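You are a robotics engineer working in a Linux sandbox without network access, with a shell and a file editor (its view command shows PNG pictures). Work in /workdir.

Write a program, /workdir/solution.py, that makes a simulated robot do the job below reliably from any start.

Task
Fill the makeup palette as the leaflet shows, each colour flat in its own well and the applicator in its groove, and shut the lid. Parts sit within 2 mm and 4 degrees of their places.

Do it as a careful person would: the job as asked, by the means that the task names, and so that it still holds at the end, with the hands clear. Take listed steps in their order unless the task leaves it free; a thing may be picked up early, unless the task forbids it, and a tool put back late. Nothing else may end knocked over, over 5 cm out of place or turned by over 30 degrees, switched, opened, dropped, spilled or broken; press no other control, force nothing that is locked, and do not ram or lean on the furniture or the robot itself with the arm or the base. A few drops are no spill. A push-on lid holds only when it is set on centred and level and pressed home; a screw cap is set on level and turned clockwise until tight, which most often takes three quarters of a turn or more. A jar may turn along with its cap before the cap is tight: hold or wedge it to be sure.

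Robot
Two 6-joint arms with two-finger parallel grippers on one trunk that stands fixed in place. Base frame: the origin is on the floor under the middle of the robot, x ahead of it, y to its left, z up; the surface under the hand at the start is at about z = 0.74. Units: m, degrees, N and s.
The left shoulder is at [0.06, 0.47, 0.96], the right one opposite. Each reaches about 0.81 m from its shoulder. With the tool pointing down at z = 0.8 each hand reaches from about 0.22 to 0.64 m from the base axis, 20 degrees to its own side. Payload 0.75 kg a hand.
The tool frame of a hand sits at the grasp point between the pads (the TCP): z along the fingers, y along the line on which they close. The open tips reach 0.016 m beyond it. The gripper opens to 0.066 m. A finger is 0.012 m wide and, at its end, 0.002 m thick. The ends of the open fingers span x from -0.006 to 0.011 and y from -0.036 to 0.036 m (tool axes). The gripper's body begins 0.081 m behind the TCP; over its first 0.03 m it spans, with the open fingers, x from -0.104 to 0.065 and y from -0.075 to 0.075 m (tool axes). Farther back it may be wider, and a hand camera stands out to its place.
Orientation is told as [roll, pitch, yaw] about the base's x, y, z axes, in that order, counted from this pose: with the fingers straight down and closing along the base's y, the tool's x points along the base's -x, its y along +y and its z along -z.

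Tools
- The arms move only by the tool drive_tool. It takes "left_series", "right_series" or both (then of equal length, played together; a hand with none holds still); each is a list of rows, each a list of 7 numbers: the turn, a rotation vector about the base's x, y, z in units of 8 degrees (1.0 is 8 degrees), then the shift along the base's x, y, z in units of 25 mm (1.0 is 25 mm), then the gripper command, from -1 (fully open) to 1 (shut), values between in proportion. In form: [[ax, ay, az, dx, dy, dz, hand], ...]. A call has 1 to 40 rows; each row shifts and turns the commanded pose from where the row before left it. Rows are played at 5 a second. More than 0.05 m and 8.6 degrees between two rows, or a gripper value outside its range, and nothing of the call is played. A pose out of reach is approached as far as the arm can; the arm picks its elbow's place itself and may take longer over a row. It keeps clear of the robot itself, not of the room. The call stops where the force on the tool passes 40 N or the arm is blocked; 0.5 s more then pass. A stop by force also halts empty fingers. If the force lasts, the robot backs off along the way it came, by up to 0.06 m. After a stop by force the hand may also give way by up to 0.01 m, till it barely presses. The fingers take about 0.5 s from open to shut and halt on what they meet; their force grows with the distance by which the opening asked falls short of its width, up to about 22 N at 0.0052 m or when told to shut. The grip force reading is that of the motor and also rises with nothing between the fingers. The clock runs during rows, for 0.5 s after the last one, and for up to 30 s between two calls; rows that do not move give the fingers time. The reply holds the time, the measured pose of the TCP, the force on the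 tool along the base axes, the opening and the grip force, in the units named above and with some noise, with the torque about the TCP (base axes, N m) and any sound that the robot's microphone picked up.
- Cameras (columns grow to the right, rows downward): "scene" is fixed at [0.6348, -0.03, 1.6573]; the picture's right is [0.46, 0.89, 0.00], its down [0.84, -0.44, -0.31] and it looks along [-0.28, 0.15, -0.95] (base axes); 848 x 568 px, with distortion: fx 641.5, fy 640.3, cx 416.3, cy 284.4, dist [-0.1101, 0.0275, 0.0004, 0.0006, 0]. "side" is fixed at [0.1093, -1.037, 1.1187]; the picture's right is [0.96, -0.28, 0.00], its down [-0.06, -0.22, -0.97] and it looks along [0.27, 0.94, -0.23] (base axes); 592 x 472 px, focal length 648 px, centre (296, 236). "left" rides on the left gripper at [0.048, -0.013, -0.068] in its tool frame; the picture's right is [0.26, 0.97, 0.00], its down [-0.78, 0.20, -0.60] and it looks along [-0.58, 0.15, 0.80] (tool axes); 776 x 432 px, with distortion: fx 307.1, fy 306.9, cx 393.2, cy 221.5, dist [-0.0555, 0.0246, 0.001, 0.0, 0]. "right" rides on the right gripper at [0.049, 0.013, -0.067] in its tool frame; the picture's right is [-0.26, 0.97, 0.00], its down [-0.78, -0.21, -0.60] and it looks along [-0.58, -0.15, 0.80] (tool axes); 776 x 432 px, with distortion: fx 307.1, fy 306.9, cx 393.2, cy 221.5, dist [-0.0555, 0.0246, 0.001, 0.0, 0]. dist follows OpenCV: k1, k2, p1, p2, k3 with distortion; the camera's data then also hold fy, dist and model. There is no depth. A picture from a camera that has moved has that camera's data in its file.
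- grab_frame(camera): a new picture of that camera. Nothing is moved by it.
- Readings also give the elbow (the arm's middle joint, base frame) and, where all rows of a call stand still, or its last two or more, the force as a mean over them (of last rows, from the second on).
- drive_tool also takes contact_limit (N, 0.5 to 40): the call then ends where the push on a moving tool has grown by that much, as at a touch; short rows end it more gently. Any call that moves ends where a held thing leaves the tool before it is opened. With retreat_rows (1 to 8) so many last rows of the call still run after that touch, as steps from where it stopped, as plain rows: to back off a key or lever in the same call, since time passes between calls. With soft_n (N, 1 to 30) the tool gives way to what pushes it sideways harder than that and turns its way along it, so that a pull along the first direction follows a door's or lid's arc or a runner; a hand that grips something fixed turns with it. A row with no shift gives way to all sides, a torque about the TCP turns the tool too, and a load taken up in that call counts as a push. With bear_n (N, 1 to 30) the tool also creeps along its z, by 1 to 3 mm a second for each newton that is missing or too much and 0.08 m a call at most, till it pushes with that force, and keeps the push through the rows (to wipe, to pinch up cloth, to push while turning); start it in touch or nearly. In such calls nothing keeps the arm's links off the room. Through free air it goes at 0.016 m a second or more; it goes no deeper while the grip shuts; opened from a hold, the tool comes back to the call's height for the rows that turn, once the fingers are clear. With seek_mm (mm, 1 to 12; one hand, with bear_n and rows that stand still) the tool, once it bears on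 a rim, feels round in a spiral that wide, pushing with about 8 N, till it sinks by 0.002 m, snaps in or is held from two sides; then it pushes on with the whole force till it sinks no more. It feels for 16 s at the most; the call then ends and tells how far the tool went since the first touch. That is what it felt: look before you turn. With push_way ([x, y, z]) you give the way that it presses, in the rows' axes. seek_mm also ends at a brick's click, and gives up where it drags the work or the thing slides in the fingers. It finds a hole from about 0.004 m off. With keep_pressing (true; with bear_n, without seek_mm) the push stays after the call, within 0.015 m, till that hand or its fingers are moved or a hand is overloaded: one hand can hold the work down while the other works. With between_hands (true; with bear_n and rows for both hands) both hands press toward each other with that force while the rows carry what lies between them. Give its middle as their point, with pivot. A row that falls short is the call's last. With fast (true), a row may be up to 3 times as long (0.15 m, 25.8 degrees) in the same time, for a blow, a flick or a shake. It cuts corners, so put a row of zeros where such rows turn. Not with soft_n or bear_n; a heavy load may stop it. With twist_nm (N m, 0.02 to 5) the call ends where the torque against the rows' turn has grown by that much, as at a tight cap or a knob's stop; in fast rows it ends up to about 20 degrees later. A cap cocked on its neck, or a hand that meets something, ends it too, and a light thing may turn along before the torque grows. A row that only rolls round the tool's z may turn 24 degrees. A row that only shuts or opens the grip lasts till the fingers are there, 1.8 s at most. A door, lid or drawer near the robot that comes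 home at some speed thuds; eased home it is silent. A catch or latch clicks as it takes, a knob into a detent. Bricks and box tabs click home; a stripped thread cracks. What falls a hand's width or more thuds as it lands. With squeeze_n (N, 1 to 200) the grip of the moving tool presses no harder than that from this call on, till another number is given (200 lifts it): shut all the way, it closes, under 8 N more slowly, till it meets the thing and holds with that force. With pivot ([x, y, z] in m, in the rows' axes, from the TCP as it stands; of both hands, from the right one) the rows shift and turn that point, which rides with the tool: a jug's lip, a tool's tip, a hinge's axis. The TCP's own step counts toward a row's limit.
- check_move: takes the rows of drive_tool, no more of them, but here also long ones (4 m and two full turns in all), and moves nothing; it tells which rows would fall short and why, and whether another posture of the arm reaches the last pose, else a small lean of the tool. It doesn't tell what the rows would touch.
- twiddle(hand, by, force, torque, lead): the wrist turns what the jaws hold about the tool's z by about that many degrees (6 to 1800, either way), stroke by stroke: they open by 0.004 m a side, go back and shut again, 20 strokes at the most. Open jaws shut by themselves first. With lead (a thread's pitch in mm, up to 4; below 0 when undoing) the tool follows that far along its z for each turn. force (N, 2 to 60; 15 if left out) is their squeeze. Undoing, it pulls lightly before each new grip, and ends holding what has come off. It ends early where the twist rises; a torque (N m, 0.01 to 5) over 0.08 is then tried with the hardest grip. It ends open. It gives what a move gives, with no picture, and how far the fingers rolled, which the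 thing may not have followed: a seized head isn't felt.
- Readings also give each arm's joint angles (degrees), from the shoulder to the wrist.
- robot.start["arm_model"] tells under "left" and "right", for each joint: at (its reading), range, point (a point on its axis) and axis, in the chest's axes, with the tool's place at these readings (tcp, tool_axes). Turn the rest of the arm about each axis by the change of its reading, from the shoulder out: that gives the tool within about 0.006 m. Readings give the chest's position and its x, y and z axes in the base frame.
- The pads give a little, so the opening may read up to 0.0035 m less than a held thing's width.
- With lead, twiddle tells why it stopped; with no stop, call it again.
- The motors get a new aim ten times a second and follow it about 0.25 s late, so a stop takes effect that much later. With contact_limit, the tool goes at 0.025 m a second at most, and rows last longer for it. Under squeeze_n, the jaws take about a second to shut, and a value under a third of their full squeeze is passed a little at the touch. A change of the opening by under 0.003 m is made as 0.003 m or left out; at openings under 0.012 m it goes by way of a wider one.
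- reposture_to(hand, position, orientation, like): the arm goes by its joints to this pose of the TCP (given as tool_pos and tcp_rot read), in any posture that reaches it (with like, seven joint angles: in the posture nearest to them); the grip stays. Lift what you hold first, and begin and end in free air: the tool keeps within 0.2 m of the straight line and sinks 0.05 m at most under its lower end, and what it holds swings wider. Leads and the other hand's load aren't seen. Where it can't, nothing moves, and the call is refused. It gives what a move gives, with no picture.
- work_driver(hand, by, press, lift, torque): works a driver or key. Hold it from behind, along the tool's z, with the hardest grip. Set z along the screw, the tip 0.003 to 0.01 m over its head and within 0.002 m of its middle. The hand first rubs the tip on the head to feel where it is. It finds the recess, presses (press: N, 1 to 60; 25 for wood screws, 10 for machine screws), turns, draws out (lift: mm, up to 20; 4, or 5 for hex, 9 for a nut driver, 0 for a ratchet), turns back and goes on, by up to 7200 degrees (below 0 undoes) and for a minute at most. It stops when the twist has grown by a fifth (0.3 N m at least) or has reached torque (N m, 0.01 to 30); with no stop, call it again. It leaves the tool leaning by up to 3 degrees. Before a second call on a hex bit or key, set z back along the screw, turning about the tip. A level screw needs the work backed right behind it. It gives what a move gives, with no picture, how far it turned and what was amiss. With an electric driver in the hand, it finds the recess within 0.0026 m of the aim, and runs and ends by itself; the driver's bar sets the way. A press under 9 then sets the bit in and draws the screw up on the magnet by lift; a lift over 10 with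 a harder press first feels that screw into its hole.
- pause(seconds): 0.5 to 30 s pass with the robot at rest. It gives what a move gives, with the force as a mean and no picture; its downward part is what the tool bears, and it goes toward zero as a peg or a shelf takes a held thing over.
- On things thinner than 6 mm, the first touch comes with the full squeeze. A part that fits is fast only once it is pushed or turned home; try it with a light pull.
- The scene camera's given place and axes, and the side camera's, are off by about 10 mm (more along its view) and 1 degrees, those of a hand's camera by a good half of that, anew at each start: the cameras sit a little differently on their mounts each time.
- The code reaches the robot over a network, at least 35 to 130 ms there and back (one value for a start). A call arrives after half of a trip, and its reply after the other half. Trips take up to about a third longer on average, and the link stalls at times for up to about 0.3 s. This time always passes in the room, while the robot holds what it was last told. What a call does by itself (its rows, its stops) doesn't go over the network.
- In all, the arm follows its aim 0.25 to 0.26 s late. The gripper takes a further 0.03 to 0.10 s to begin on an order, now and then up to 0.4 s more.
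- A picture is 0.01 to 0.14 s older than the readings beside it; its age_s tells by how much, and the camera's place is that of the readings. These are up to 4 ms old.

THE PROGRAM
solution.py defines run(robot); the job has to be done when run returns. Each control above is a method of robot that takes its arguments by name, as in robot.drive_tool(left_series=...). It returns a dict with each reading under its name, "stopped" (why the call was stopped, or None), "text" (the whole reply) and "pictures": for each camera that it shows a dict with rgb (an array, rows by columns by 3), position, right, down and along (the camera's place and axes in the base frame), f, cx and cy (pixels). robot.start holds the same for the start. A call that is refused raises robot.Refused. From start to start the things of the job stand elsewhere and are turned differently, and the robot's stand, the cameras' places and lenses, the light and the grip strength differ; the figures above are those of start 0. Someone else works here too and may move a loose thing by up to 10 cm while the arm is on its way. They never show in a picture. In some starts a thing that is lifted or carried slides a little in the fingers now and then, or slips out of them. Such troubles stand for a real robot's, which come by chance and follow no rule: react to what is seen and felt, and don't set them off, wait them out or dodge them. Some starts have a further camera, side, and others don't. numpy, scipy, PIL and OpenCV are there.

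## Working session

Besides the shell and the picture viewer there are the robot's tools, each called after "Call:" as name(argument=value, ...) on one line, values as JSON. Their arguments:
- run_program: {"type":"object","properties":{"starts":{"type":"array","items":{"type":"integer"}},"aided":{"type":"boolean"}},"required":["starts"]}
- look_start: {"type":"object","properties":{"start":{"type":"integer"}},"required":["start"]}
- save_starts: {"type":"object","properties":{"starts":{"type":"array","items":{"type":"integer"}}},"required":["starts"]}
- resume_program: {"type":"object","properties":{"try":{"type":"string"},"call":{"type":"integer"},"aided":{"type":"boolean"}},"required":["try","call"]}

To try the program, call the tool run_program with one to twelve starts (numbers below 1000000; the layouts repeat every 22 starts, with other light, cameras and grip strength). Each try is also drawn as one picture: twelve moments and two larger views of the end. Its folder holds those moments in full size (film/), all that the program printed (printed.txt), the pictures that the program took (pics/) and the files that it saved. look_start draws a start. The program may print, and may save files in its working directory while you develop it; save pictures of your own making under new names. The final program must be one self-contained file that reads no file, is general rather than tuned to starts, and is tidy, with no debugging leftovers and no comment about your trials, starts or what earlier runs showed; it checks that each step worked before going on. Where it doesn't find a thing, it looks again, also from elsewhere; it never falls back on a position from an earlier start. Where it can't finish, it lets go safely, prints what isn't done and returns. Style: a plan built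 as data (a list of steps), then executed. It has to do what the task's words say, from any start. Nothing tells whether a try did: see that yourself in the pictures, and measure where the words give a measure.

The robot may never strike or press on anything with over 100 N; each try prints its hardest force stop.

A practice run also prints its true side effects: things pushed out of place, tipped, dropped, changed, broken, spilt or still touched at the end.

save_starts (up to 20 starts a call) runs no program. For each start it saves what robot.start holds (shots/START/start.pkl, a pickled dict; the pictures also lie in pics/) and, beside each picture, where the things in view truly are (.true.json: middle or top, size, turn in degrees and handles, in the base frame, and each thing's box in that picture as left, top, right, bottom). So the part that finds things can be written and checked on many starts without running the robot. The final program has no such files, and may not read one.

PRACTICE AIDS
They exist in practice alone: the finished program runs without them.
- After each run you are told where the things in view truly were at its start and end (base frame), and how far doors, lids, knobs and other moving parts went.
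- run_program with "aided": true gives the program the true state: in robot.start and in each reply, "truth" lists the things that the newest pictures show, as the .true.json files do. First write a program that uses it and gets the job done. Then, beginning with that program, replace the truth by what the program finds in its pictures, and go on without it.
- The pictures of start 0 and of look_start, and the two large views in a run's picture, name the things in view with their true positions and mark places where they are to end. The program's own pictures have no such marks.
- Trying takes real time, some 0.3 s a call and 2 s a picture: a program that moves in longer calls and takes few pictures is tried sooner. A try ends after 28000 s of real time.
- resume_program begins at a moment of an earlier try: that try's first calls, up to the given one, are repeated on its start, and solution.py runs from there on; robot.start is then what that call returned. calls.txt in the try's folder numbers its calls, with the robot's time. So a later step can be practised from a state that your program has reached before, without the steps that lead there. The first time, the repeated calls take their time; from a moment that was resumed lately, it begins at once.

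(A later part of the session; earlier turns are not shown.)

```bash
cd /workdir; cat src/g_job.py
```

```text
# ---------------------------------------------------------------- moving about and finding things

Load = namedtuple("Load", "part stance held source")
ALL_ROUND = range(0, 360, 15)


class Bench:
    """The two arms, which move one at a time, and what is known of the things before them."""

    def __init__(self, robot):
        self.robot, self.arms = robot, []
        self.arms += [Arm(robot, name, self.arms) for name in ("left", "right")]
        self.parts = [Part(*row) for row in LEAFLET]
        self.sight = Sight(robot, self.arms, self.parts)
        self.load, self.parked = None, set()

    @property
    def room(self):
        return Room(self.sight.table, self.sight.palette)

    def move(self, arm, goal):
        self.parked.discard(arm)
        arm.follow(self.room.route(arm, goal, [carry(self.load.held, self.load.part.hull())] if self.load else []))

    def park(self, *arms):
        for arm in arms:
            if arm not in self.parked:
                self.move(arm, hand_pose(Stance(arm, False, 0, 0), np.array([250, arm.shoulder[1], 980])))
                self.parked.add(arm)

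    def travel(self, arm, goal):
        """Takes a hand to the goal by a clear way, with the other one out of the way."""
        self.park(*(other for other in self.arms if other is not arm))
        self.move(arm, goal)

    def hover(self, options, places, sights):
        """Brings a hand to the first place or another, in the easiest stance from which its camera has the sights."""
        room, best, choice = self.room, np.inf, None
        views = {arm: View(self.robot.start["pictures"][arm.name], arm.mount).hiding(np.eye(4), finger_hulls(50))
                 for arm in self.arms}
        for place, stance in product(places, options):
            cost = room.strain(stance, place, [0]) + norm(place - places[0]) / 80
            if cost < best:
                tool, view = hand_pose(stance, place), views[stance.arm]
                cost += abs(stance.arm.joints_for(tool) - stance.arm.joints).max() / 300
                cost += 3 * (1 - sample(view.free, view.project(inv(tool), sights)[None]).mean())
            if cost < best:
                best, choice = cost, (stance, place)
        if choice is None:
            raise Mishap("no hand reaches there")
        dbg('hover', choice[0].arm.name, choice[0][1:], choice[1] - places[0], round(best, 1), level=2)
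        self.travel(choice[0].arm, hand_pose(*choice))
        return choice[0]

    def hover_over_palette(self, arms, offset, tilt):
        places = self.sight.palette[:3, 3] + offset + grid((0, -60, 60), (0, -60, 60, -120, 120), [0])
        sights = carry(self.sight.palette, grid(np.linspace(-90, 90, 7), np.linspace(-70, 70, 5), [0]))
        return self.hover(stances(arms, ALL_ROUND, [tilt]), places, sights).arm

    def scan(self):
        """Views from the hands' cameras, high over the table."""
        for y in (0, 170, -170, 320, -320):
            sights = grid((350, 450, 550), (y - 100, y, y + 100), [TABLE])
            arm = self.hover(stances(self.arms, ALL_ROUND, [34]), grid((420, 360), [y], [930]), sights).arm
            arm.open_to(FULL_OPENING)
            yield self.sight.view(self.sight.shoot(arm))

    def survey(self, register=False):
        """Looks at the whole table with the hands out of the way."""
        self.park(*self.arms)
        view, found = self.sight.scene_view(register)
        if not found and not self.sight.palette_is_sure:
            fit = next(filter(None, map(self.sight.search_palette, self.scan())), None)
            if fit is None:
                raise Mishap("the palette is nowhere to be seen")
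            self.sight.expect_palette(fit.pose)
        for part in self.parts:
            if part.seated is None and (part.pose is None or register):
                part.pose = self.sight.search_part(view, part, np.array([*WORK_MIDDLE, RAIL_LEVEL]), 400)
                dbg(part.name, None if part.pose is None else part.pose[:3, 3], level=1 + (part.pose is not None))
        rows = [part.pose[0, 3] for part in self.parts if part.pose is not None] or [self.sight.palette[0, 3]]
        last_row = self.sight.table.last_row if self.sight.table else np.median(rows) + 55
        self.sight.table = Table(view, self.sight.palette, last_row)
        return view

    def calibrate(self, arm):
        """Learns where the camera sits from the fingers, and the joints' errors from looks at the palette."""
        self.hover_over_palette([arm], (-50, -60 * arm.side, 110), 26)
        shots = []
        for width in (24, 45, FULL_OPENING):
            arm.open_to(width)
            shots.append(self.sight.shoot(arm))
        mount = fit_mount(shots)
        if mount is None:
            raise Mishap(f"the {arm.name} fingers don't show clearly")
        arm.mount = mount
        self.sight.see_palette(shots[-1], from_afar=True)
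        for offset, tilt in (((-30, -70 * arm.side, 50), 12), ((-30, -20 * arm.side, 40), 38)):
            self.hover_over_palette([arm], offset, tilt)
            self.sight.see_palette(self.sight.shoot(arm))

    def locate_palette(self):
        """Finds the palette again if it was not where it was expected."""
        if self.sight.palette_is_sure:
            return
        self.survey()
        calibrated = [arm for arm in self.arms if arm.mount is not arm.stated_mount]
        if len(calibrated) == 2:
            arm = self.hover_over_palette(calibrated, (-50, 0, 110), 26)
            arm.open_to(FULL_OPENING)
            self.sight.see_palette(self.sight.shoot(arm), from_afar=True)
            self.survey(register=True)

    def locate_part(self, part):
        self.survey()
        if part.pose is None:
            finds = (self.sight.search_part(view, part, np.r_[view.pose[:2, 3], RAIL_LEVEL], 220) for view in self.scan())
            part.pose = next((found for found in finds if found is not None), None)
        if part.pose is None:
            part.pose, part.not_at = self.sight.palette @ part.seat, []     # the next try begins with a look at its well
            raise Mishap(f"the {part.name} is nowhere to be seen")


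# ---------------------------------------------------------------- the job

# Straight walls by which the palette can be pinched: middle, direction, thickness, and the wells beside them.
WALLS = [((58, 26), 0, 8.7, {"highlighter", "blusher"}), ((58, -10), 0, 8.7, {"blusher", "bronzer"}),
         ((87.7, 8), 90, 14.0, {"blusher"}), ((87.7, -28), 90, 14.0, {"bronzer"}),
         ((-35, -66), 0, 9.8, {"applicator"}), ((35, -66), 0, 9.8, {"applicator"})]

# Places behind the open lid for the fingertips: how far from its middle, and how far below its free edge.
HOOK_PLACES = [(along, 15) for along in (0, -35, 35, -65, 65, -80, 80)] + [(-80, 45), (80, 45)]
LID_FALLS = 40.0

Hook = namedtuple("Hook", "strain stance along depth")


class Job(Bench):
    """The steps of the job. Each checks its outcome and raises Mishap where it has to be done again."""

    lid_is_shut = False

    # ---- the palette's place

    def all_in_reach(self, palette, limit):
        room, left = Room(self.sight.table, palette), [part for part in self.parts if part.seated is None]
        return (all(room.is_easy(self.arms, part, palette @ part.seat, limit) for part in reversed(left))
                and all(room.is_easy(self.arms, part, part.pose, 9) for part in left if part.pose is not None)
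                and self.best_hook(pose((len(left), 0, 0)) @ palette) is not None)       # each part may push it a little

    def best_pinch(self, goal):
        """The easiest wall and stance for drawing the palette to the goal: strain, wall, thickness, stance."""
        start, filled = self.sight.palette, {part.name for part in self.parts if part.seated is not None}
        rooms, best = (self.room, Room(self.sight.table, goal)), (np.inf,)
        for middle, direction, thickness, wells in WALLS:
            wall = np.array([*middle, -GRIP_DEPTH])
            for stance in stances(self.arms, [] if wells & filled else [direction, direction + 180], TILTS[:4]):
                strain = sum(room.strain(stance._replace(heading=stance.heading + yaw_of(frame)), carry(frame, wall))
                             for room, frame in zip(rooms, (start, goal)))
                best = min(best, (strain, wall, thickness, stance), key=lambda choice: choice[0])
        return best

    def better_place(self):
        """The nearest pose of the palette, over bare table, in which all that is left to do is within easy reach."""
        start, rim = self.sight.palette, outline(PALETTE_HALF, spacing=8)[0]
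        moves = grid(np.arange(-160, 41, 20), np.arange(-60, 61, 20), [0], [0], [0], (0, -12, 12))
        for limit, move in product((1.5, 3, 6), sorted(moves, key=lambda move: norm(move * (1, 1, 0, 0, 0, 2.5)))):
            way = [nudge(share * move, start[:3, 3]) @ start for share in np.linspace(0.2, 1, 5)]
            if min(self.sight.table.gap(carry(frame, rim)) for frame in way) > 9 and self.all_in_reach(way[-1], limit):
                if self.best_pinch(way[-1])[0] < 12:
                    return way[-1]
        raise Mishap("there is no better place for the palette")

    def bring_palette_near(self):
        """Where a well or the lid can't be reached, pinches a wall of the palette and draws it along the table."""
        self.locate_palette()
        if self.all_in_reach(self.sight.palette, 6):
            return
        goal = self.better_place()
        strain, wall, thickness, stance = self.best_pinch(goal)
        dbg('shift', step_of(inv(self.sight.palette) @ goal), goal[:2, 3], round(strain, 1), wall, stance.arm.name, stance[1:])
        arm = stance.arm

        def pinching(palette, height):
            return hand_pose(stance._replace(heading=stance.heading + yaw_of(palette)), carry(palette, wall) + height * UP)

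        self.travel(arm, pinching(self.sight.palette, 30))
        arm.open_to(thickness + 20)
        self.sight.see_palette(self.sight.shoot(arm))
        arm.go_straight(pinching(self.sight.palette, 11), 7)
        self.sight.see_palette(self.sight.shoot(arm))
        arm.open_to(thickness + (6 if wall[1] < -60 else 12))
        missing = arm.sink(grip_point(stance), carry(self.sight.palette, wall), 1.4, GRIP_DEPTH + 1)
        arm.open_to(0)
        dbg('pinch', missing, arm.width)
        if missing[2] < -2 or not thickness - 4.5 < arm.width < thickness + 2:
            raise Mishap("the fingers missed the palette's wall")
        self.sight.palette_is_sure = False
        start = self.sight.palette
        for share in (0.1, 0.25, 0.5, 0.75, 1, 1):      # each leg makes up for the drag that the one before has shown
            arm.go_straight(pinching(start @ nudge(share * step_of(inv(start) @ goal)), 0.5), 5)
        arm.relax()
        arm.open_to(thickness + 5)
        arm.rise_to(TRAVEL_LEVEL)
        self.sight.expect_palette(goal)
        self.locate_palette()
        dbg('shifted', step_of(inv(goal) @ self.sight.palette))
        if apart(self.sight.palette, goal) > 15:
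            raise Mishap("the palette didn't come along")

    # ---- the parts

    def fill(self, part):
        """Brings the part into its well, by way of the bare table where no one grasp will do."""
        if part.seated is not None:
            return
        self.locate_palette()
        if part.pose is None:
            self.locate_part(part)
        if apart(part.pose, self.sight.palette @ part.seat) < 8 and self.examine(part):
            return
        for _ in range(3):
            if part.pose is None:
                self.locate_part(part)
            grasp = self.approach(part)
            self.take(part, grasp.take)
            if off_palette(self.sight.palette, grasp.target[:3, 3]) < 0:
                self.insert(part, grasp.give)
                if self.examine(part, grasp.give):
                    return
                raise Mishap(f"the {part.name} doesn't lie flat in its well")
            self.set_down(grasp.give, grasp.target)
            part.tried = []
        raise Mishap(f"the {part.name} didn't get to its well")

    def bare_spots(self, part):
        """Poses for the part on the bare table, well apart, the nearest to its way first."""
        middle, margin = (part.pose + self.sight.palette @ part.seat)[:3, 3] / 2, part.half[0] + 32
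        others = [other.pose[:3, 3] for other in self.parts if other.pose is not None and other is not part]
        places, chosen = grid(np.arange(290, 560, 20), np.arange(-340, 341, 20), [TABLE + PART_HEIGHT]), []
        for place in places[norm(places - middle, axis=1).argsort()]:
            if (len(chosen) < 12 and min(self.sight.table.gap([place]), off_palette(self.sight.palette, place)) > margin
                    and all(norm(place - other) > 80 for other in others + chosen)):
                chosen.append(place)
        return [pose(place, rot_z(yaw)) for place in chosen for yaw in range(0, 180, 180 if part.half == ROUND else 30)]

    def next_grasp(self, part):
        """The grasp that takes the part to its well. One that lies askew or awkwardly goes to a bare spot first."""
        askew = usual_level(self.sight.palette, part.pose) is None
        best = self.room.best_grasp(self.arms, part, part.pose, self.sight.palette @ part.seat)
        if askew or best.strain > 6:
            self.survey()
            room, least = self.room, np.inf if askew else best.strain
            for spot in self.bare_spots(part):
                first = room.best_grasp(self.arms, part, part.pose, spot)
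                total = first.strain + 3
                if total < least:
                    total += room.best_grasp(self.arms, part, spot, self.sight.palette @ part.seat).strain
                if total < least:
                    best, least = first, total
            if least == np.inf:
                self.bring_palette_near()
                raise Mishap(f"no hand can bring the {part.name} to its well")
        return best

    def lies_as(self, part, planned, stance, shift):
        """Whether the part is near enough to the planned pose for the grasp that was chosen."""
        was_flat, is_flat = (usual_level(self.sight.palette, frame) is not None for frame in (planned, part.pose))
        steeper = part.slope_across(part.pose, stance.heading) - part.slope_across(planned, stance.heading)
        return apart(part.pose, planned) < shift and is_flat >= was_flat and steeper < 6

    def approach(self, part):
        """Brings a hand over the part and returns the grasp that suits where it is seen from there."""
        for _ in range(3):
            planned, grasp = part.pose, self.next_grasp(part)
            stance = grasp.take
            dbg('grasp', part.name, stance.arm.name, np.round(stance[1:]), np.round(grasp.give[1:]), round(grasp.strain, 1), grasp.target[:3, 3])
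            part.tried.append(grasp)
            self.travel(stance.arm, hand_pose(stance, planned[:3, 3] + 30 * UP))
            stance.arm.open_to(part.width_across(planned, stance.heading) + 16)
            self.sight.see_part(self.sight.shoot(stance.arm), part, first=True)
            turn = yaw_of(inv(planned) @ part.twin(part.pose, yaw_of(planned)))
            if self.lies_as(part, planned, stance, 12) and abs(turn) < 10:
                return grasp._replace(take=stance._replace(heading=stance.heading + turn))
            part.tried.pop()
        raise Mishap(f"the {part.name} doesn't stay in one place")

    def take(self, part, stance):
        """Grips the part by its upper half, or as low as it gets on the palette, and lifts it."""
        arm, point, before = stance.arm, grip_point(stance), part.pose
        arm.go_straight(hand_pose(stance, before[:3, 3] + 8 * UP), 8)
        self.sight.see_part(self.sight.shoot(arm), part, first=False)
        if not self.lies_as(part, before, stance, 8):
            raise Mishap(f"the {part.name} doesn't lie as it seemed to")
        top, width = part.pose[:3, 3], part.width_across(part.pose, stance.heading)
        goal = top - GRIP_DEPTH * UP
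        if off_palette(self.sight.palette, top) < 0:
            goal[2] = TABLE + PALETTE_HEIGHT + TIP_OVERHANG
        arm.open_to(width + 9)
        part.missed.append(stance.heading)
        for last in (False, False, True):
            missing = arm.sink(point, goal, 1.4, top[2] - goal[2] - 1)
            if last or (abs(missing[2]) < 1.3 and norm(missing[:2]) < 2.2):
                break
            dbg('again', missing)
            arm.go_straight(hand_pose(stance, top + 6 * UP), 8)
        arm.relax()
        if arm.height_of(point) > max(goal[2] + 1.9, top[2] - 1.2):
            raise Mishap(f"the fingers don't get round the {part.name}")
        arm.open_to(0)
        dbg('grip', missing, 'now', goal - carry(arm.tool, point), 'width', round(arm.width, 1))
        quarter = 0 if part.half == ROUND else 90 * round(wrap(yaw_of(part.pose) - stance.heading) / 90)
        held = inv(arm.tool) @ pose(top, rot_z(stance.heading + quarter))
        held[1, 3] = 0
        self.load, part.pose, part.not_at = Load(part, stance, held, part.pose), None, []
        self.check_grip()
        part.missed = []
        arm.rise_to(TRAVEL_LEVEL)
        self.check_grip()

    def check_grip(self):
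        part, stance, held, _ = self.load
        if not -4.5 < stance.arm.width - 2 * part.half[int(abs(held[1, 1]) > 0.7)] < 1.5:
            raise Mishap(f"the {part.name} is not squarely between the fingers")

    def poised(self, stance, target, height):
        """The tool pose, as near to the stance as can be, that holds the load level at this height over the target."""
        frame = self.load.part.twin(target, yaw_of(hand_pose(stance, UP) @ self.load.held))
        return pose(height * UP) @ frame @ inv(self.load.held)

    def release(self, arm):
        self.load = None
        arm.open_to(arm.width + 7)
        arm.rise_to(TRAVEL_LEVEL)

    def set_down(self, stance, target):
        """Lays the load on the table or back on its rails."""
        arm, part, held = stance.arm, self.load.part, self.load.held
        self.travel(arm, self.poised(stance, target, TRAVEL_LEVEL + 3 - target[2, 3]))
        self.check_grip()
        arm.go_straight(self.poised(stance, target, 14), 7)
        arm.sink(held[:3, 3], target[:3, 3] + UP, 2.0, 2)
        arm.press(held[:3, 3], target[2, 3] - 1)
        arm.relax()
        dbg('set down', carry(arm.tool, held[:3, 3]) - target[:3, 3])
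        self.release(arm)
        part.pose = target

    def look_at_load(self):
        """Looks where the load sits in the fingers and where the palette lies."""
        self.check_grip()
        part, stance, held, _ = self.load
        shot = self.sight.shoot(stance.arm)
        self.load = self.load._replace(held=self.sight.see_held(shot, part, held))
        self.sight.see_palette(shot, [carry(self.load.held, part.hull(1))])

    def insert(self, part, stance):
        """Lowers the load into its well and lets go only once it has entered."""
        arm = stance.arm
        self.travel(arm, self.poised(stance, self.sight.palette @ part.seat, WELL_DEPTH + 22))
        self.look_at_load()
        for _ in range(4):
            arm.go_straight(self.poised(stance, self.sight.palette @ part.seat, WELL_DEPTH + 6), 6)
            self.look_at_load()
            base, brim = carry(self.load.held, -PART_HEIGHT * UP), (self.sight.palette @ part.well)[:3, 3]
            depth = arm.height_of(grip_point(stance)) - TIP_OVERHANG - arm.height_of(base)
            arm.sink(base, brim - rot_z(stance.heading) @ (0.3, 0, 0.8), 0.8, 1.6)      # the tips creep ahead as they press
            arm.press(base, brim[2] - min(depth, WELL_DEPTH))
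            dbg('pressed: free', round(depth, 1), 'at', carry(arm.tool, base) - brim)
            dbg('truth', part)
            if brim[2] - arm.height_of(base) < WELL_DEPTH - 0.7:
                arm.rock(base)
                self.sight.calibration.loosen("palette", (1, 1, 0, 0, 0, 0.6))
            arm.relax()
            dbg('at release:', carry(arm.tool, base) - brim)
            dbg('truth', part)
            if brim[2] - arm.height_of(base) > (CHAMFER + np.clip(depth, 1.5, 3.4)) / 2:
                return self.release(arm)
        raise Mishap(f"the {part.name} doesn't go into its well")

    def examine(self, part, stance=None):
        """Looks at the well from two places and tells whether the part lies flat in it."""
        seat = self.sight.palette @ part.seat
        over, sights = seat[:3, 3] + 30 * UP, carry(seat, part.outline(2)[0])
        if stance is None:
            stance = self.hover(stances(self.arms, ALL_ROUND, (18, 34)), [over], sights)
        stance.arm.open_to(50)
        views = [self.sight.palette_view(self.sight.shoot(stance.arm), part)]
        asides = np.array([(-45, 0, 10), (-30, 35, 10), (-30, -35, 10), (35, 0, 25), (0, 0, 55)])
        self.hover([stance], over + asides @ rot_z(stance.heading).T, sights)
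        views.append(self.sight.palette_view(self.sight.shoot(stance.arm), part))
        lie, flat = lie_of(part, views)
        dbg('truth', part)
        if flat:
            part.seated, part.pose = lie, None
        else:
            part.pose = None if lie is None else self.sight.palette @ lie
        return part.seated is not None

    def inspect(self):
        """Looks over the filled palette, and more closely at any part that doesn't show in its well."""
        self.locate_palette()
        view = self.survey()
        fit = self.sight.best_palette(view, [self.sight.palette], (10, 10, 1, 0.2, 0.2, 5), (6, 4, 3, 2), 0.7)
        for part in self.parts:
            if part.seated is not None and not (fit and has_colour(view, part, fit.pose @ part.seated, PALETTE_COLOUR)):
                dbg('doubtful', part.name)
                part.seated, part.pose = None, self.sight.palette @ part.seat
        for part in self.parts:
            self.fill(part)

    # ---- the lid

    def best_hook(self, palette):
        """The easiest way to hook the open lid, or None. Fingers that lie along the lid are best."""
        room, lid_room, hooks = Room(self.sight.table, None, SHUT_FINGERS), Room(None, palette), []
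        for stance in stances(self.arms, ALL_ROUND, range(10, 81, 10)):
            crossing = hand_pose(stance, UP)[:3, 2] @ lid_frame(palette, LID_OPEN)[:3, 2]
            hooks += [Hook((crossing / 0.45) ** 2 + (along / 70) ** 2 + (stance.tilt / 70) ** 2 + depth / 40,
                           stance, along, depth) for along, depth in HOOK_PLACES]
        best, least = None, np.inf
        for hook in sorted(hooks, key=lambda hook: hook.strain):
            if hook.strain >= least:
                break
            way, strain = hook_way(palette, hook, (LID_OPEN, 80, LID_FALLS)), hook.strain
            for place in way:
                strain += room.tightness(hook.stance, place) / 3 if strain < least else 0
            if strain < least and lid_room.gaps(hand_pose(hook.stance, way[2]))[3] > 8:
                best, least = hook, strain
        dbg('hook', round(least, 1), best and (best.stance.arm.name, best.stance[1:], best[2:]))
        return best

    def shut_lid(self):
        """Tips the lid with the shut fingertips till it sinks by itself; the catch clicks as it takes."""
        self.locate_palette()
        hook = self.best_hook(self.sight.palette)
        if hook is None:
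            raise Mishap("no hand reaches behind the lid")
        arm, way = hook.stance.arm, hook_way(self.sight.palette, hook, np.arange(LID_OPEN, LID_FALLS, -3))
        clear, ready, behind, *arc = (hand_pose(hook.stance, place) for place in way)
        arm.open_to(0)
        self.travel(arm, clear)
        arm.go_straight(ready, 6)
        dbg('ready', step_of(inv(ready) @ arm.tool))
        arm.go_straight(behind, 6)
        dbg('behind', step_of(inv(behind) @ arm.tool))
        arm.clicked = False
        arm.follow(list(map(arm.joints_for, arc)))
        arm.play(arm.rest(15))
        dbg('lid', arm.clicked, ROBOT.truth.get('palette lid', {}).get('now'))
        if not arm.clicked:
            self.press_lid()
        self.lid_is_shut = True

    def press_lid(self):
        """Presses on a front corner of the lid, which tells by its height whether it is down."""
        self.survey()
        corners = carry(self.sight.palette, [(75, -56, 30), (-75, -56, 30)])
        stance = self.hover(stances(self.arms, ALL_ROUND), corners, corners)
        arm, point = stance.arm, grip_point(stance)
        arm.open_to(0)
        arm.clicked = False
        arm.sink(point, np.r_[carry(arm.tool, point)[:2], TABLE + PALETTE_HEIGHT + 2], 4, 0)
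        arm.press(point, TABLE + PALETTE_HEIGHT)
        arm.relax()
        height = arm.height_of(point) - TABLE - PALETTE_HEIGHT
        arm.rise_to(TRAVEL_LEVEL)
        dbg('lid height', height, arm.clicked)
        if not arm.clicked and not 6 < height < 11:
            raise Mishap("the lid is not shut")

    # ---- after a mishap, and at the end

    def let_go(self):
        """Puts back what is still held, or failing that lowers it where it is, and lifts the hands off the work."""
        if self.load is not None:
            part, stance, held, source = self.load
            try:
                self.check_grip()
                stance.arm.rise_to(TRAVEL_LEVEL)
                self.set_down(stance, source)
            except Mishap:
                if stance.arm.width > part.half[1]:
                    place = carry(stance.arm.tool, held[:3, 3])
                    stance.arm.sink(held[:3, 3], np.r_[place[:2], TABLE + PART_HEIGHT], 10, 0)
                self.release(stance.arm)
        for arm in self.arms:
            if arm not in self.parked:
                if arm.grip == 1:
                    arm.open_to(arm.width + 6)
                arm.rise_to(TRAVEL_LEVEL)

    def clear_hands(self):
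        self.let_go()
        self.park(*self.arms)


def hook_way(palette, hook, angles):
    """The fingertips' places: far from and near to the open lid's edge, behind it, and on it at each angle."""
    _, stance, along, depth = hook
    fingers, way = hand_pose(stance, UP)[:3, 2], []
    for angle in angles:
        lid = lid_frame(palette, angle)
        x, y, z = fingers @ lid[:3, :3]
        overlap = min(depth / max(y, 0.01), (PALETTE_HALF[0] + along * np.sign(x)) / max(abs(x), 0.01))
        way.append(carry(lid, (along, depth - LID_LENGTH, 4 + (max(z, 0) + 0.3) * overlap)))
        if len(way) == 1:
            behind = way[0] + 10 * lid[:3, 2]
            way = [behind - (overlap + 28) * fingers, behind - (overlap + 8) * fingers, behind, way[0]]
    return way


# ---------------------------------------------------------------- the plan

Step = namedtuple("Step", "name action essential")     # without an essential step the later ones make no sense
TRIES = 8


def make_plan(job):
    *pans, applicator = (Step(f"put the {part.name} in its place", partial(job.fill, part), False) for part in job.parts)
    return [
        Step("find the palette and the parts", job.survey, True),
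        *(Step(f"calibrate the {arm.name} arm", partial(job.calibrate, arm), True) for arm in reversed(job.arms)),
        Step("set the scene camera right", partial(job.survey, register=True), True),
        Step("bring the wells and the lid within reach", job.bring_palette_near, False),
        *pans,
        Step("keep the lid within reach", job.bring_palette_near, False),
        applicator,
        Step("check that every part lies in its place", job.inspect, True),
        Step("shut the lid", job.shut_lid, True),
    ]


def carry_out(job, step):
    """Tries a step till it works, setting things straight in between, and tells whether it did."""
    for attempt in range(TRIES):
        try:
            job.let_go()
            if attempt:
                job.locate_palette()
            step.action()
            return True
        except Exception as trouble:
            dbg('MISHAP', repr(trouble) if isinstance(trouble, Mishap) else _tb.format_exc())
            print(f"{step.name}: {trouble}")
    return False


def run(robot):
    job = Job(robot)
    for step in make_plan(job):
        if not carry_out(job, step) and step.essential:
            break
    carry_out(job, Step("clear the hands", job.clear_hands, True))
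    not_done = [f"the {part.name} is not in its place" for part in job.parts if part.seated is None]
    not_done += ["the lid is not shut"] * (not job.lid_is_shut) + ["the hands are not clear"] * (len(job.parked) < 2)
    print("Not done: " + "; ".join(not_done) if not_done else "The palette is filled and shut.")
```

```bash
cd /workdir; cat src/a_geometry.py src/b_things.py src/d_arm.py
```

```text
"""Fills the makeup palette as its leaflet shows and shuts the lid.

Lengths are in millimetres and angles in degrees; poses are 4 x 4 matrices.
"""
import copy
from collections import defaultdict, namedtuple
from contextlib import suppress
from functools import partial
from itertools import product

import cv2
import numpy as np
from numpy.linalg import inv, norm
from scipy.spatial.transform import Rotation


# ---------------------------------------------------------------- poses

UP = np.array([0, 0, 1.0])


def pose(position=(0, 0, 0), rotation=np.eye(3)):
    matrix = np.eye(4)
    matrix[:3, :3], matrix[:3, 3] = rotation, position
    return matrix


def rot_z(angle):
    c, s = np.cos(np.radians(angle)), np.sin(np.radians(angle))
    return np.array([[c, -s, 0], [s, c, 0], [0, 0, 1]])


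def rot_y(angle):
    c, s = np.cos(np.radians(angle)), np.sin(np.radians(angle))
    return np.array([[c, 0, s], [0, 1, 0], [-s, 0, c]])


def turned(vector):
    return Rotation.from_rotvec(vector, degrees=True).as_matrix()


def turn_of(rotation):
    return Rotation.from_matrix(rotation).as_rotvec(degrees=True)


def carry(frame, points):
    return np.asarray(points, float) @ frame[:3, :3].T + frame[:3, 3]


def nudge(step, pivot=(0, 0, 0)):
    """The motion that shifts by step[:3] and turns by step[3:] about the pivot."""
    rotation = turned(step[3:])
    return pose(np.asarray(step[:3]) + pivot - rotation @ pivot, rotation)


def step_of(motion):
    return np.r_[motion[:3, 3], turn_of(motion[:3, :3])]


def yaw_of(frame):
    return np.degrees(np.arctan2(frame[1, 0], frame[0, 0]))


def lean_of(frame):
    return np.degrees(np.arccos(np.clip(frame[2, 2], -1, 1)))


def levelled(frame, height):
    return pose((*frame[:2, 3], height), rot_z(yaw_of(frame)))


def apart(one, other):
    return norm((one - other)[:2, 3])


def wrap(angle, period=360):
    return (angle + period / 2) % period - period / 2


def grid(*axes):
    return np.stack(np.meshgrid(*axes, indexing="ij"), -1).reshape(-1, len(axes)).astype(float)


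def unit(vectors):
    return vectors / np.maximum(np.linalg.norm(vectors, axis=-1, keepdims=True), 1e-9)


def jacobian(function, at):
    value = function(at)
    return np.stack([(function(at + step) - value) / 0.01 for step in 0.01 * np.eye(len(at))], 1)


# ---------------------------------------------------------------- the things of the job
# The palette's frame lies in the middle of its top face: x to the right, y toward the hinge.
# A part's frame lies in the middle of its top face, x along its longer side.

TABLE, WORK_MIDDLE = 740.0, (470.0, 0.0)
PALETTE_HALF, PALETTE_HEIGHT, PALETTE_COLOUR = (94.8, 70.8), 14.0, (204, 172, 159)
HINGE_X, HINGE_Y, LID_RISE, LID_LENGTH, LID_OPEN = 57.0, 72.0, 5.0, 146.0, 115.0
PART_HEIGHT, RIM_WIDTH, POWDER_DEPTH = 8.0, 0.7, 0.45
WELL_DEPTH, WELL_PLAY, CHAMFER = 5.0, 0.6, 1.0
RAIL_LEVEL = TABLE + 24

ROUND, OBLONG, STICK, ON_EDGE = (13.0, 13.0), (22.0, 13.0), (50.0, 4.0), (13.0, 4.0)
BACK, METAL = "overturned pan", (160, 157, 148)

# The leaflet, in its order: name, half sizes, middle of the well, colour in white light.
LEAFLET = [
    ("white", ROUND, (-68, 44), (255, 255, 255)),
    ("yellow", ROUND, (-32, 44), (250, 212, 62)),
    ("orange", ROUND, (4, 44), (199, 107, 47)),
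    ("red", ROUND, (-68, 8), (168, 58, 53)),
    ("purple", ROUND, (-32, 8), (107, 66, 140)),
    ("blue", ROUND, (4, 8), (55, 91, 164)),
    ("green", ROUND, (-68, -28), (73, 153, 83)),
    ("brown", ROUND, (-32, -28), (82, 58, 43)),
    ("black", ROUND, (4, -28), (51, 51, 51)),
    ("highlighter", OBLONG, (58, 44), (255, 245, 205)),
    ("blusher", OBLONG, (58, 8), (255, 168, 203)),
    ("bronzer", OBLONG, (58, -28), (165, 108, 67)),
    ("applicator", STICK, (0, -56.5), (50, 50, 50)),
]


class Part:
    def __init__(self, name, half, well, colour):
        self.name, self.half, self.colour = name, half, np.array(colour, float)
        self.well = pose((*well, 0))
        self.seat = pose((*well, PART_HEIGHT - WELL_DEPTH))
        self.pose = None        # where it was last seen, in the base frame
        self.seated = None      # its pose in the palette's frame, once it lies in its well
        self.tried = []         # the grasps with which it was reached for
        self.missed = []        # the headings at which the fingers got no hold of it
        self.not_at = []        # places that proved empty

    def outline(self, grow=0.0, spacing=2.5):
        return outline(np.add(self.half, grow), self.half == ROUND, spacing)

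    def hull(self, grow=0.0):
        rim = self.outline(grow)[0]
        return np.vstack([rim + (0, 0, grow), rim - (0, 0, PART_HEIGHT + grow)])

    def twin(self, frame, yaw):
        """Of the poses in which the part looks the same, the one nearest to this yaw."""
        turn = yaw - yaw_of(frame)
        return frame @ pose(rotation=rot_z(turn if self.half == ROUND else 180 * round(turn / 180)))

    def width_across(self, frame, heading):
        return 2 * self.half[int(abs(wrap(heading - yaw_of(frame), 180)) < 45)]

    def slope_across(self, frame, heading):
        """How much higher the top is at the one finger than at the other."""
        return self.width_across(frame, heading) * abs(frame[:3, 2] @ rot_z(heading)[:, 1])


def outline(half, is_round=False, spacing=2.5, corner=2.0):
    """Points round a circle or a rectangle, and their outward normals."""
    if is_round:
        angles = np.linspace(0, 2 * np.pi, int(2 * np.pi * half[0] / spacing), endpoint=False)
        normals = np.c_[np.cos(angles), np.sin(angles), 0 * angles]
        return normals * half[0], normals
    points, normals = [], []
    for quarter in range(4):
        out, along = rot_z(90 * quarter).T[:2]
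        span = half[1 - quarter % 2] - corner
        steps = np.linspace(-span, span, int(2 * span / spacing) + 2)
        points.append(out * half[quarter % 2] + np.outer(steps, along))
        normals.append(np.tile(out, (len(steps), 1)))
    return np.vstack(points), np.vstack(normals)


def off_palette(palette, points):
    """How far the points lie outside the palette, seen from above."""
    return (abs(carry(inv(palette), points))[..., :2] - PALETTE_HALF).max(-1)


def usual_level(palette, frame):
    """The height of a part that lies flat on its rails or on the bare table, or None if it lies otherwise."""
    level = min((RAIL_LEVEL, TABLE + PART_HEIGHT), key=lambda level: abs(level - frame[2, 3]))
    return level if abs(level - frame[2, 3]) < 4 and lean_of(frame) < 4 and off_palette(palette, frame[:3, 3]) > 0 else None


def lid_frame(palette, angle):
    """The frame at the lid's hinged edge: the lid runs along -y and its outer face looks along z."""
    return palette @ pose((0, HINGE_Y, 0), turned((-angle, 0, 0))) @ pose((0, 0, LID_RISE))


# ---------------------------------------------------------------- the arms

SHOULDER = np.array([60.0, 470.0, 960.0])
UPPER_ARM, FOREARM, HAND, BEND = 305.94, 300.0, 199.7, 11.31
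JOINT_LOW, JOINT_HIGH = np.array([-160, -90, 25, -160, 16, -172]), np.array([160, 69.5, 165, 160, 122, 172])
JOINT_SPARE = np.array([2, 3, 12, 2, 2, 2])       # kept free at work, for pressing and for sane force readings
FRICTION_BAND = np.array([0.27, 0.8, 0.5, 0.2, 0.2, 0.2])      # the lead that a joint needs before it moves
STIFFNESS = 1600.0      # of the three upper joints, in N mm per degree
POINTING_DOWN = np.diag([-1.0, 1, -1])
TIP = np.array([3.8, 0, 15.5])
FULL_OPENING = 66.0


class Mishap(Exception):
    """A step didn't work out, but may be tried again."""


class Arm:
    """One arm. Joint angles are those that the motors read; tool poses are the true ones, as far as known."""

    def __init__(self, robot, name, both):
        self.robot, self.name, self.both, self.reading = robot, name, both, robot.start
        self.side = 1 if name == "right" else -1
        self.shoulder = SHOULDER * (1, -self.side, 1)
        self.errors = np.zeros(15)      # the shoulder's shift and turn, the joints' offsets, the camera's turn
        self.stated_mount = inv(self.read_pose()) @ stated_pose(robot.start["pictures"][name])
        self.mount, self.mismatches = self.stated_mount, []
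        self.command, self.grip, self.clicked = None, -1.0, False
        self.offset, self.way, self.stuck = np.zeros(6), np.zeros(6), np.zeros(6, bool)

    def wrist_turn(self, joints):
        twist, pitch, roll = joints[3:]
        return rot_z(self.side * twist) @ rot_y(pitch) @ rot_z(self.side * roll)

    def forward(self, joints):
        base, shoulder, elbow = joints[:3]
        upper = rot_z(self.side * base) @ rot_y(shoulder + BEND)
        fore = upper @ rot_y(elbow - BEND)
        hand = fore @ self.wrist_turn(joints)
        return pose(self.shoulder + UPPER_ARM * upper[:, 2] + FOREARM * fore[:, 2] + HAND * hand[:, 2], hand)

    def upper_joints(self, point, place):
        """The three upper joints that bring a point, given from the elbow in the forearm's axes, to the place."""
        x, y, z = place - self.shoulder
        out, lower = np.sqrt(max(x * x + y * y - point[1] ** 2, 1)), np.hypot(point[0], point[2])
        span = np.clip(np.hypot(out, z), abs(UPPER_ARM - lower) + 1, UPPER_ARM + lower - 0.01)
        base = np.arctan2(y, x) - np.arctan2(point[1], out)
        shoulder = np.arctan2(out, z) - np.arccos((UPPER_ARM ** 2 + span ** 2 - lower ** 2) / (2 * UPPER_ARM * span))
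        elbow = np.arccos((span ** 2 - UPPER_ARM ** 2 - lower ** 2) / (2 * UPPER_ARM * lower)) - np.arctan2(point[0], point[2])
        return np.degrees([self.side * base, shoulder, elbow]) + (0, -BEND, BEND)

    def inverse(self, tool):
        base, shoulder, elbow = self.upper_joints(FOREARM * UP, tool[:3, 3] - HAND * tool[:3, 2])
        hand = (rot_z(self.side * base) @ rot_y(shoulder + elbow)).T @ tool[:3, :3]
        twist, pitch, roll = np.degrees([np.arctan2(hand[1, 2], hand[0, 2]), np.arccos(np.clip(hand[2, 2], -1, 1)),
                                         np.arctan2(hand[2, 1], -hand[2, 0])])
        return np.array([base, shoulder, elbow, self.side * twist, pitch, self.side * roll])

    def tool_at(self, joints, errors=None):
        errors = self.errors if errors is None else errors
        return nudge(errors[:6], self.shoulder) @ self.forward(joints + errors[6:12])

    def camera_at(self, joints, errors=None):
        errors = self.errors if errors is None else errors
        return self.tool_at(joints, errors) @ nudge(np.r_[0, 0, 0, errors[12:]], TIP) @ self.mount

    def joints_for(self, tool):
        return self.inverse(inv(nudge(self.errors[:6], self.shoulder)) @ tool) - self.errors[6:12]

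    def tip_at(self, joints):
        return carry(self.tool_at(joints), TIP)

    def height_of(self, point):
        return carry(self.tool, point)[2]

    def moved_to(self, joints, place):
        """The same wrist angles, with the upper joints turned so that the fingertips come to the place."""
        tip = FOREARM * UP + self.wrist_turn(joints + self.errors[6:12]) @ (TIP + HAND * UP)
        upper = self.upper_joints(tip, carry(inv(nudge(self.errors[:6], self.shoulder)), place))
        return np.r_[upper - self.errors[6:9], joints[3:]]

    def raised(self, joints, level, shift=(0, 0, 0)):
        """The joints that shift the fingertips and lift them to the level, if they are lower."""
        return self.moved_to(joints, np.maximum(self.tip_at(joints) + shift, (-np.inf, -np.inf, level)))

    def read_pose(self):
        turn = Rotation.from_euler("xyz", self.reading[self.name + "_tcp_rot"], degrees=True).as_matrix()
        return pose(1000 * np.asarray(self.reading[self.name + "_tool_pos"]), turn @ POINTING_DOWN)

    def joints_in(self, picture):
        """The joints at the moment of a picture. On average, the camera's stated place has to agree with the readings."""
        tool = stated_pose(picture) @ inv(self.stated_mount)
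        self.mismatches.append(step_of(inv(tool) @ self.read_pose()))
        return self.inverse(tool @ nudge(np.median(self.mismatches, 0)))

    @property
    def joints(self):
        return self.inverse(self.read_pose())

    @property
    def tool(self):
        return self.tool_at(self.joints)

    @property
    def width(self):
        return 1000 * self.reading[self.name + "_width"]

    def holding(self, joints):
        """The command under which the soft joints come to rest at these angles."""
        return joints + self.offset - (0, 0.15 + 1.35 * np.sin(np.radians(joints[1] + BEND)), 0.6, 0, 0, 0)

    def anchor(self):
        """Rows are steps from the commanded pose, which no reading tells: this sets it, if it isn't known."""
        if self.command is not None:
            return
        self.offset, self.way = np.zeros(6), np.zeros(6)
        self.command = self.forward(self.holding(self.joints))
        angles = Rotation.from_matrix(self.command[:3, :3] @ POINTING_DOWN).as_euler("xyz", degrees=True)
        with suppress(self.robot.Refused):
            self.reading = self.robot.reposture_to(hand=self.name, position=list(self.command[:3, 3] / 1000),
                                                   orientation=list(angles),
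                                                   like=list(self.reading[self.name + "_joint angles"]))

    def play(self, rows):
        for first in range(0, len(rows), 40):
            self.reading = self.robot.drive_tool(**{self.name + "_series": rows[first:first + 40]})
            self.clicked |= "click" in str(self.reading.get("heard"))
            if self.reading["stopped"]:
                for arm in self.both:
                    arm.command = None
                raise Mishap(f"the {self.name} arm was stopped: {self.reading['stopped']}")

    def rows_to(self, joints):
        goal = self.forward(joints)
        turn, shift = turn_of(goal[:3, :3] @ self.command[:3, :3].T), goal[:3, 3] - self.command[:3, 3]
        count = int(max(norm(turn) / 8.3, norm(shift) / 48)) + 1
        self.command = goal
        return [[*(turn / 8 / count), *(shift / 25 / count), self.grip]] * count

    def line(self, first, last, stride=24, bulge=0.0):
        """Joint angles that lead from the first to the last, slower toward both ends.

        The fingertips go straight, but for a bulge along the base's x."""
        start, way = self.tip_at(first), self.tip_at(last) - self.tip_at(first)
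        size = max(np.hypot(norm(way), 2.5 * bulge) / stride, abs(last - first).max() / 6)
        shares = 0.5 - 0.5 * np.cos(np.linspace(0, np.pi, int(1.6 * size + 2 * size ** 0.5 + 1.9))[1:])
        return [self.moved_to(first + share * (last - first), start + share * way + (bulge * np.sin(np.pi * share), 0, 0))
                for share in shares]

    def can_follow(self, path):
        low, high = np.minimum(JOINT_LOW, self.joints - 1), np.maximum(JOINT_HIGH, self.joints + 1)
        return all(np.all((low <= joints) & (joints <= high)) for joints in path)

    def follow(self, path):
        """Goes through these joint angles, each joint's command leading by its friction."""
        self.anchor()
        rows, previous = [], self.joints
        for joints in path:
            self.way = np.where(abs(joints - previous) > 0.02, np.sign(joints - previous), self.way)
            rows += self.rows_to(self.holding(joints) + self.way * FRICTION_BAND)
            previous = joints
        self.play(rows + self.rest(1))
        short = step_of(inv(self.tool) @ self.tool_at(previous))
        if norm(short[:3]) > 25 or norm(short[3:]) > 6:
            self.command = None
            raise Mishap(f"the {self.name} arm fell short")
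        dbg('arrived', self.name, self.tip_at(self.joints) - self.tip_at(previous), 'offset', self.offset, level=2)
        bent = np.sin(np.radians(previous[4])) ** 2       # in a straight wrist, twist and roll stand in for each other
        self.offset = np.clip(self.offset + 0.6 * (previous - self.joints) * (1, 1, 1, bent, 1, bent), -1.5, 1.5)

    def go_straight(self, goal, stride=24):
        path = self.line(self.joints, self.joints_for(goal), stride)
        if not self.can_follow(path):
            raise Mishap(f"the {self.name} arm can't go straight there")
        self.follow(path)

    def rise_to(self, level):
        """Lifts the fingertips straight up to the level, if they are lower."""
        if self.tip_at(self.joints)[2] < level - 3:
            self.follow(self.line(self.joints, self.raised(self.joints, level), 7))

    def slopes(self, point):
        """How a point on the tool moves with each of the three upper joints."""
        joints = self.joints
        return jacobian(lambda upper: carry(self.tool_at(np.r_[upper, joints[3:]]), point), joints[:3])

    def creep(self, point, step, lead=0.9):
        """A small step of a point on the tool, made with the three upper joints, which slip less than the wrist.

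        No joint's command leads by more than so many degrees beyond its friction, which bounds the force."""
        self.anchor()
        start, slopes = self.joints, self.slopes(point)
        change = np.linalg.solve(slopes, step)
        if step[2] <= 0 and change[1] < 0:      # turning the shoulder back would shake the whole arm
            change = np.insert(np.linalg.solve(slopes[:2, ::2], step[:2]), 1, 0)
        change = np.r_[change * (abs(change) * norm(slopes, axis=0) > 0.3), 0, 0, 0]
        way = np.where(change == 0, self.way, np.sign(change))
        push = np.maximum(0.65 * abs(change), 0.1 * (self.stuck & (way == self.way))) * np.sign(change)
        aim = self.inverse(self.command) + push + 0.75 * (way - self.way) * FRICTION_BAND
        aim = np.clip(aim, self.holding(start) - FRICTION_BAND - lead, self.holding(start) + FRICTION_BAND + lead)
        self.play(self.rows_to(aim) + self.rest(2))
        self.way, self.stuck = way, (change != 0) & (abs(self.joints - start) < 0.03)

    def relax(self):
        """Takes all lead off the command, so that friction holds the arm where it is."""
        self.way = np.zeros(6)
        self.play(self.rows_to(self.holding(self.joints)) + self.rest(1))

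    def sink(self, point, goal, tolerance, gate):
        """Lowers a point on the tool to the goal, or till it rests on something, and returns what is still missing.

        It passes the height gate over the goal only while it is within tolerance sideways, and then lets itself be guided."""
        previous, idle = np.inf, 0
        for _ in range(40):
            missing = goal - carry(self.tool, point)
            aside, height = norm(missing[:2]), -missing[2]
            dbg('sink', missing, None if self.command is None else self.inverse(self.command) - self.holding(self.joints), level=2)
            may_drop = aside < tolerance or height > gate + 1.5
            idle, previous = (idle + may_drop) * (abs(height - previous) < 0.25), height
            if height < -0.8 or (height < 0.5 and aside < 1.5 * tolerance) or idle > 5:
                break
            drop = np.clip(height, 0, max(1.3, 0.5 * (height - gate))) if may_drop else 0
            self.creep(point, np.r_[missing[:2] * (aside > tolerance or height > gate), -drop])
        return missing

    def press(self, point, level):
        """Pushes a point on the tool lightly down toward the level."""
        for _ in range(4):
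            height = self.height_of(point) - level
            dbg('press', round(height, 2), None if self.command is None else self.inverse(self.command) - self.holding(self.joints), level=2)
            if height > 0.6:
                self.creep(point, (0, 0, -min(height + 1, 4)), lead=1.3)

    def rock(self, point):
        """Bears down with 2 N while leaning with 3 N to all sides in turn, so that a caught edge slides free."""
        slopes, rows = self.slopes(point), []
        for turn in range(8):
            side = rot_z(135 * turn)[:, 0]
            base, _, elbow = np.sign(np.linalg.solve(slopes, side - UP))
            lead = np.degrees(slopes.T @ (3 * side - 2 * UP)) / STIFFNESS + FRICTION_BAND[:3] * (base, 1, elbow)
            rows += self.rows_to(self.holding(self.joints) + np.r_[lead, 0, 0, (-1) ** (turn // 2)]) + self.rest(2)
        self.play(rows)

    def rest(self, count):
        return [[0, 0, 0, 0, 0, 0, self.grip]] * count

    def open_to(self, width):
        self.grip = float(np.clip(1 - 2 * width / FULL_OPENING, -1, 1))
        self.play(self.rest(4))
```

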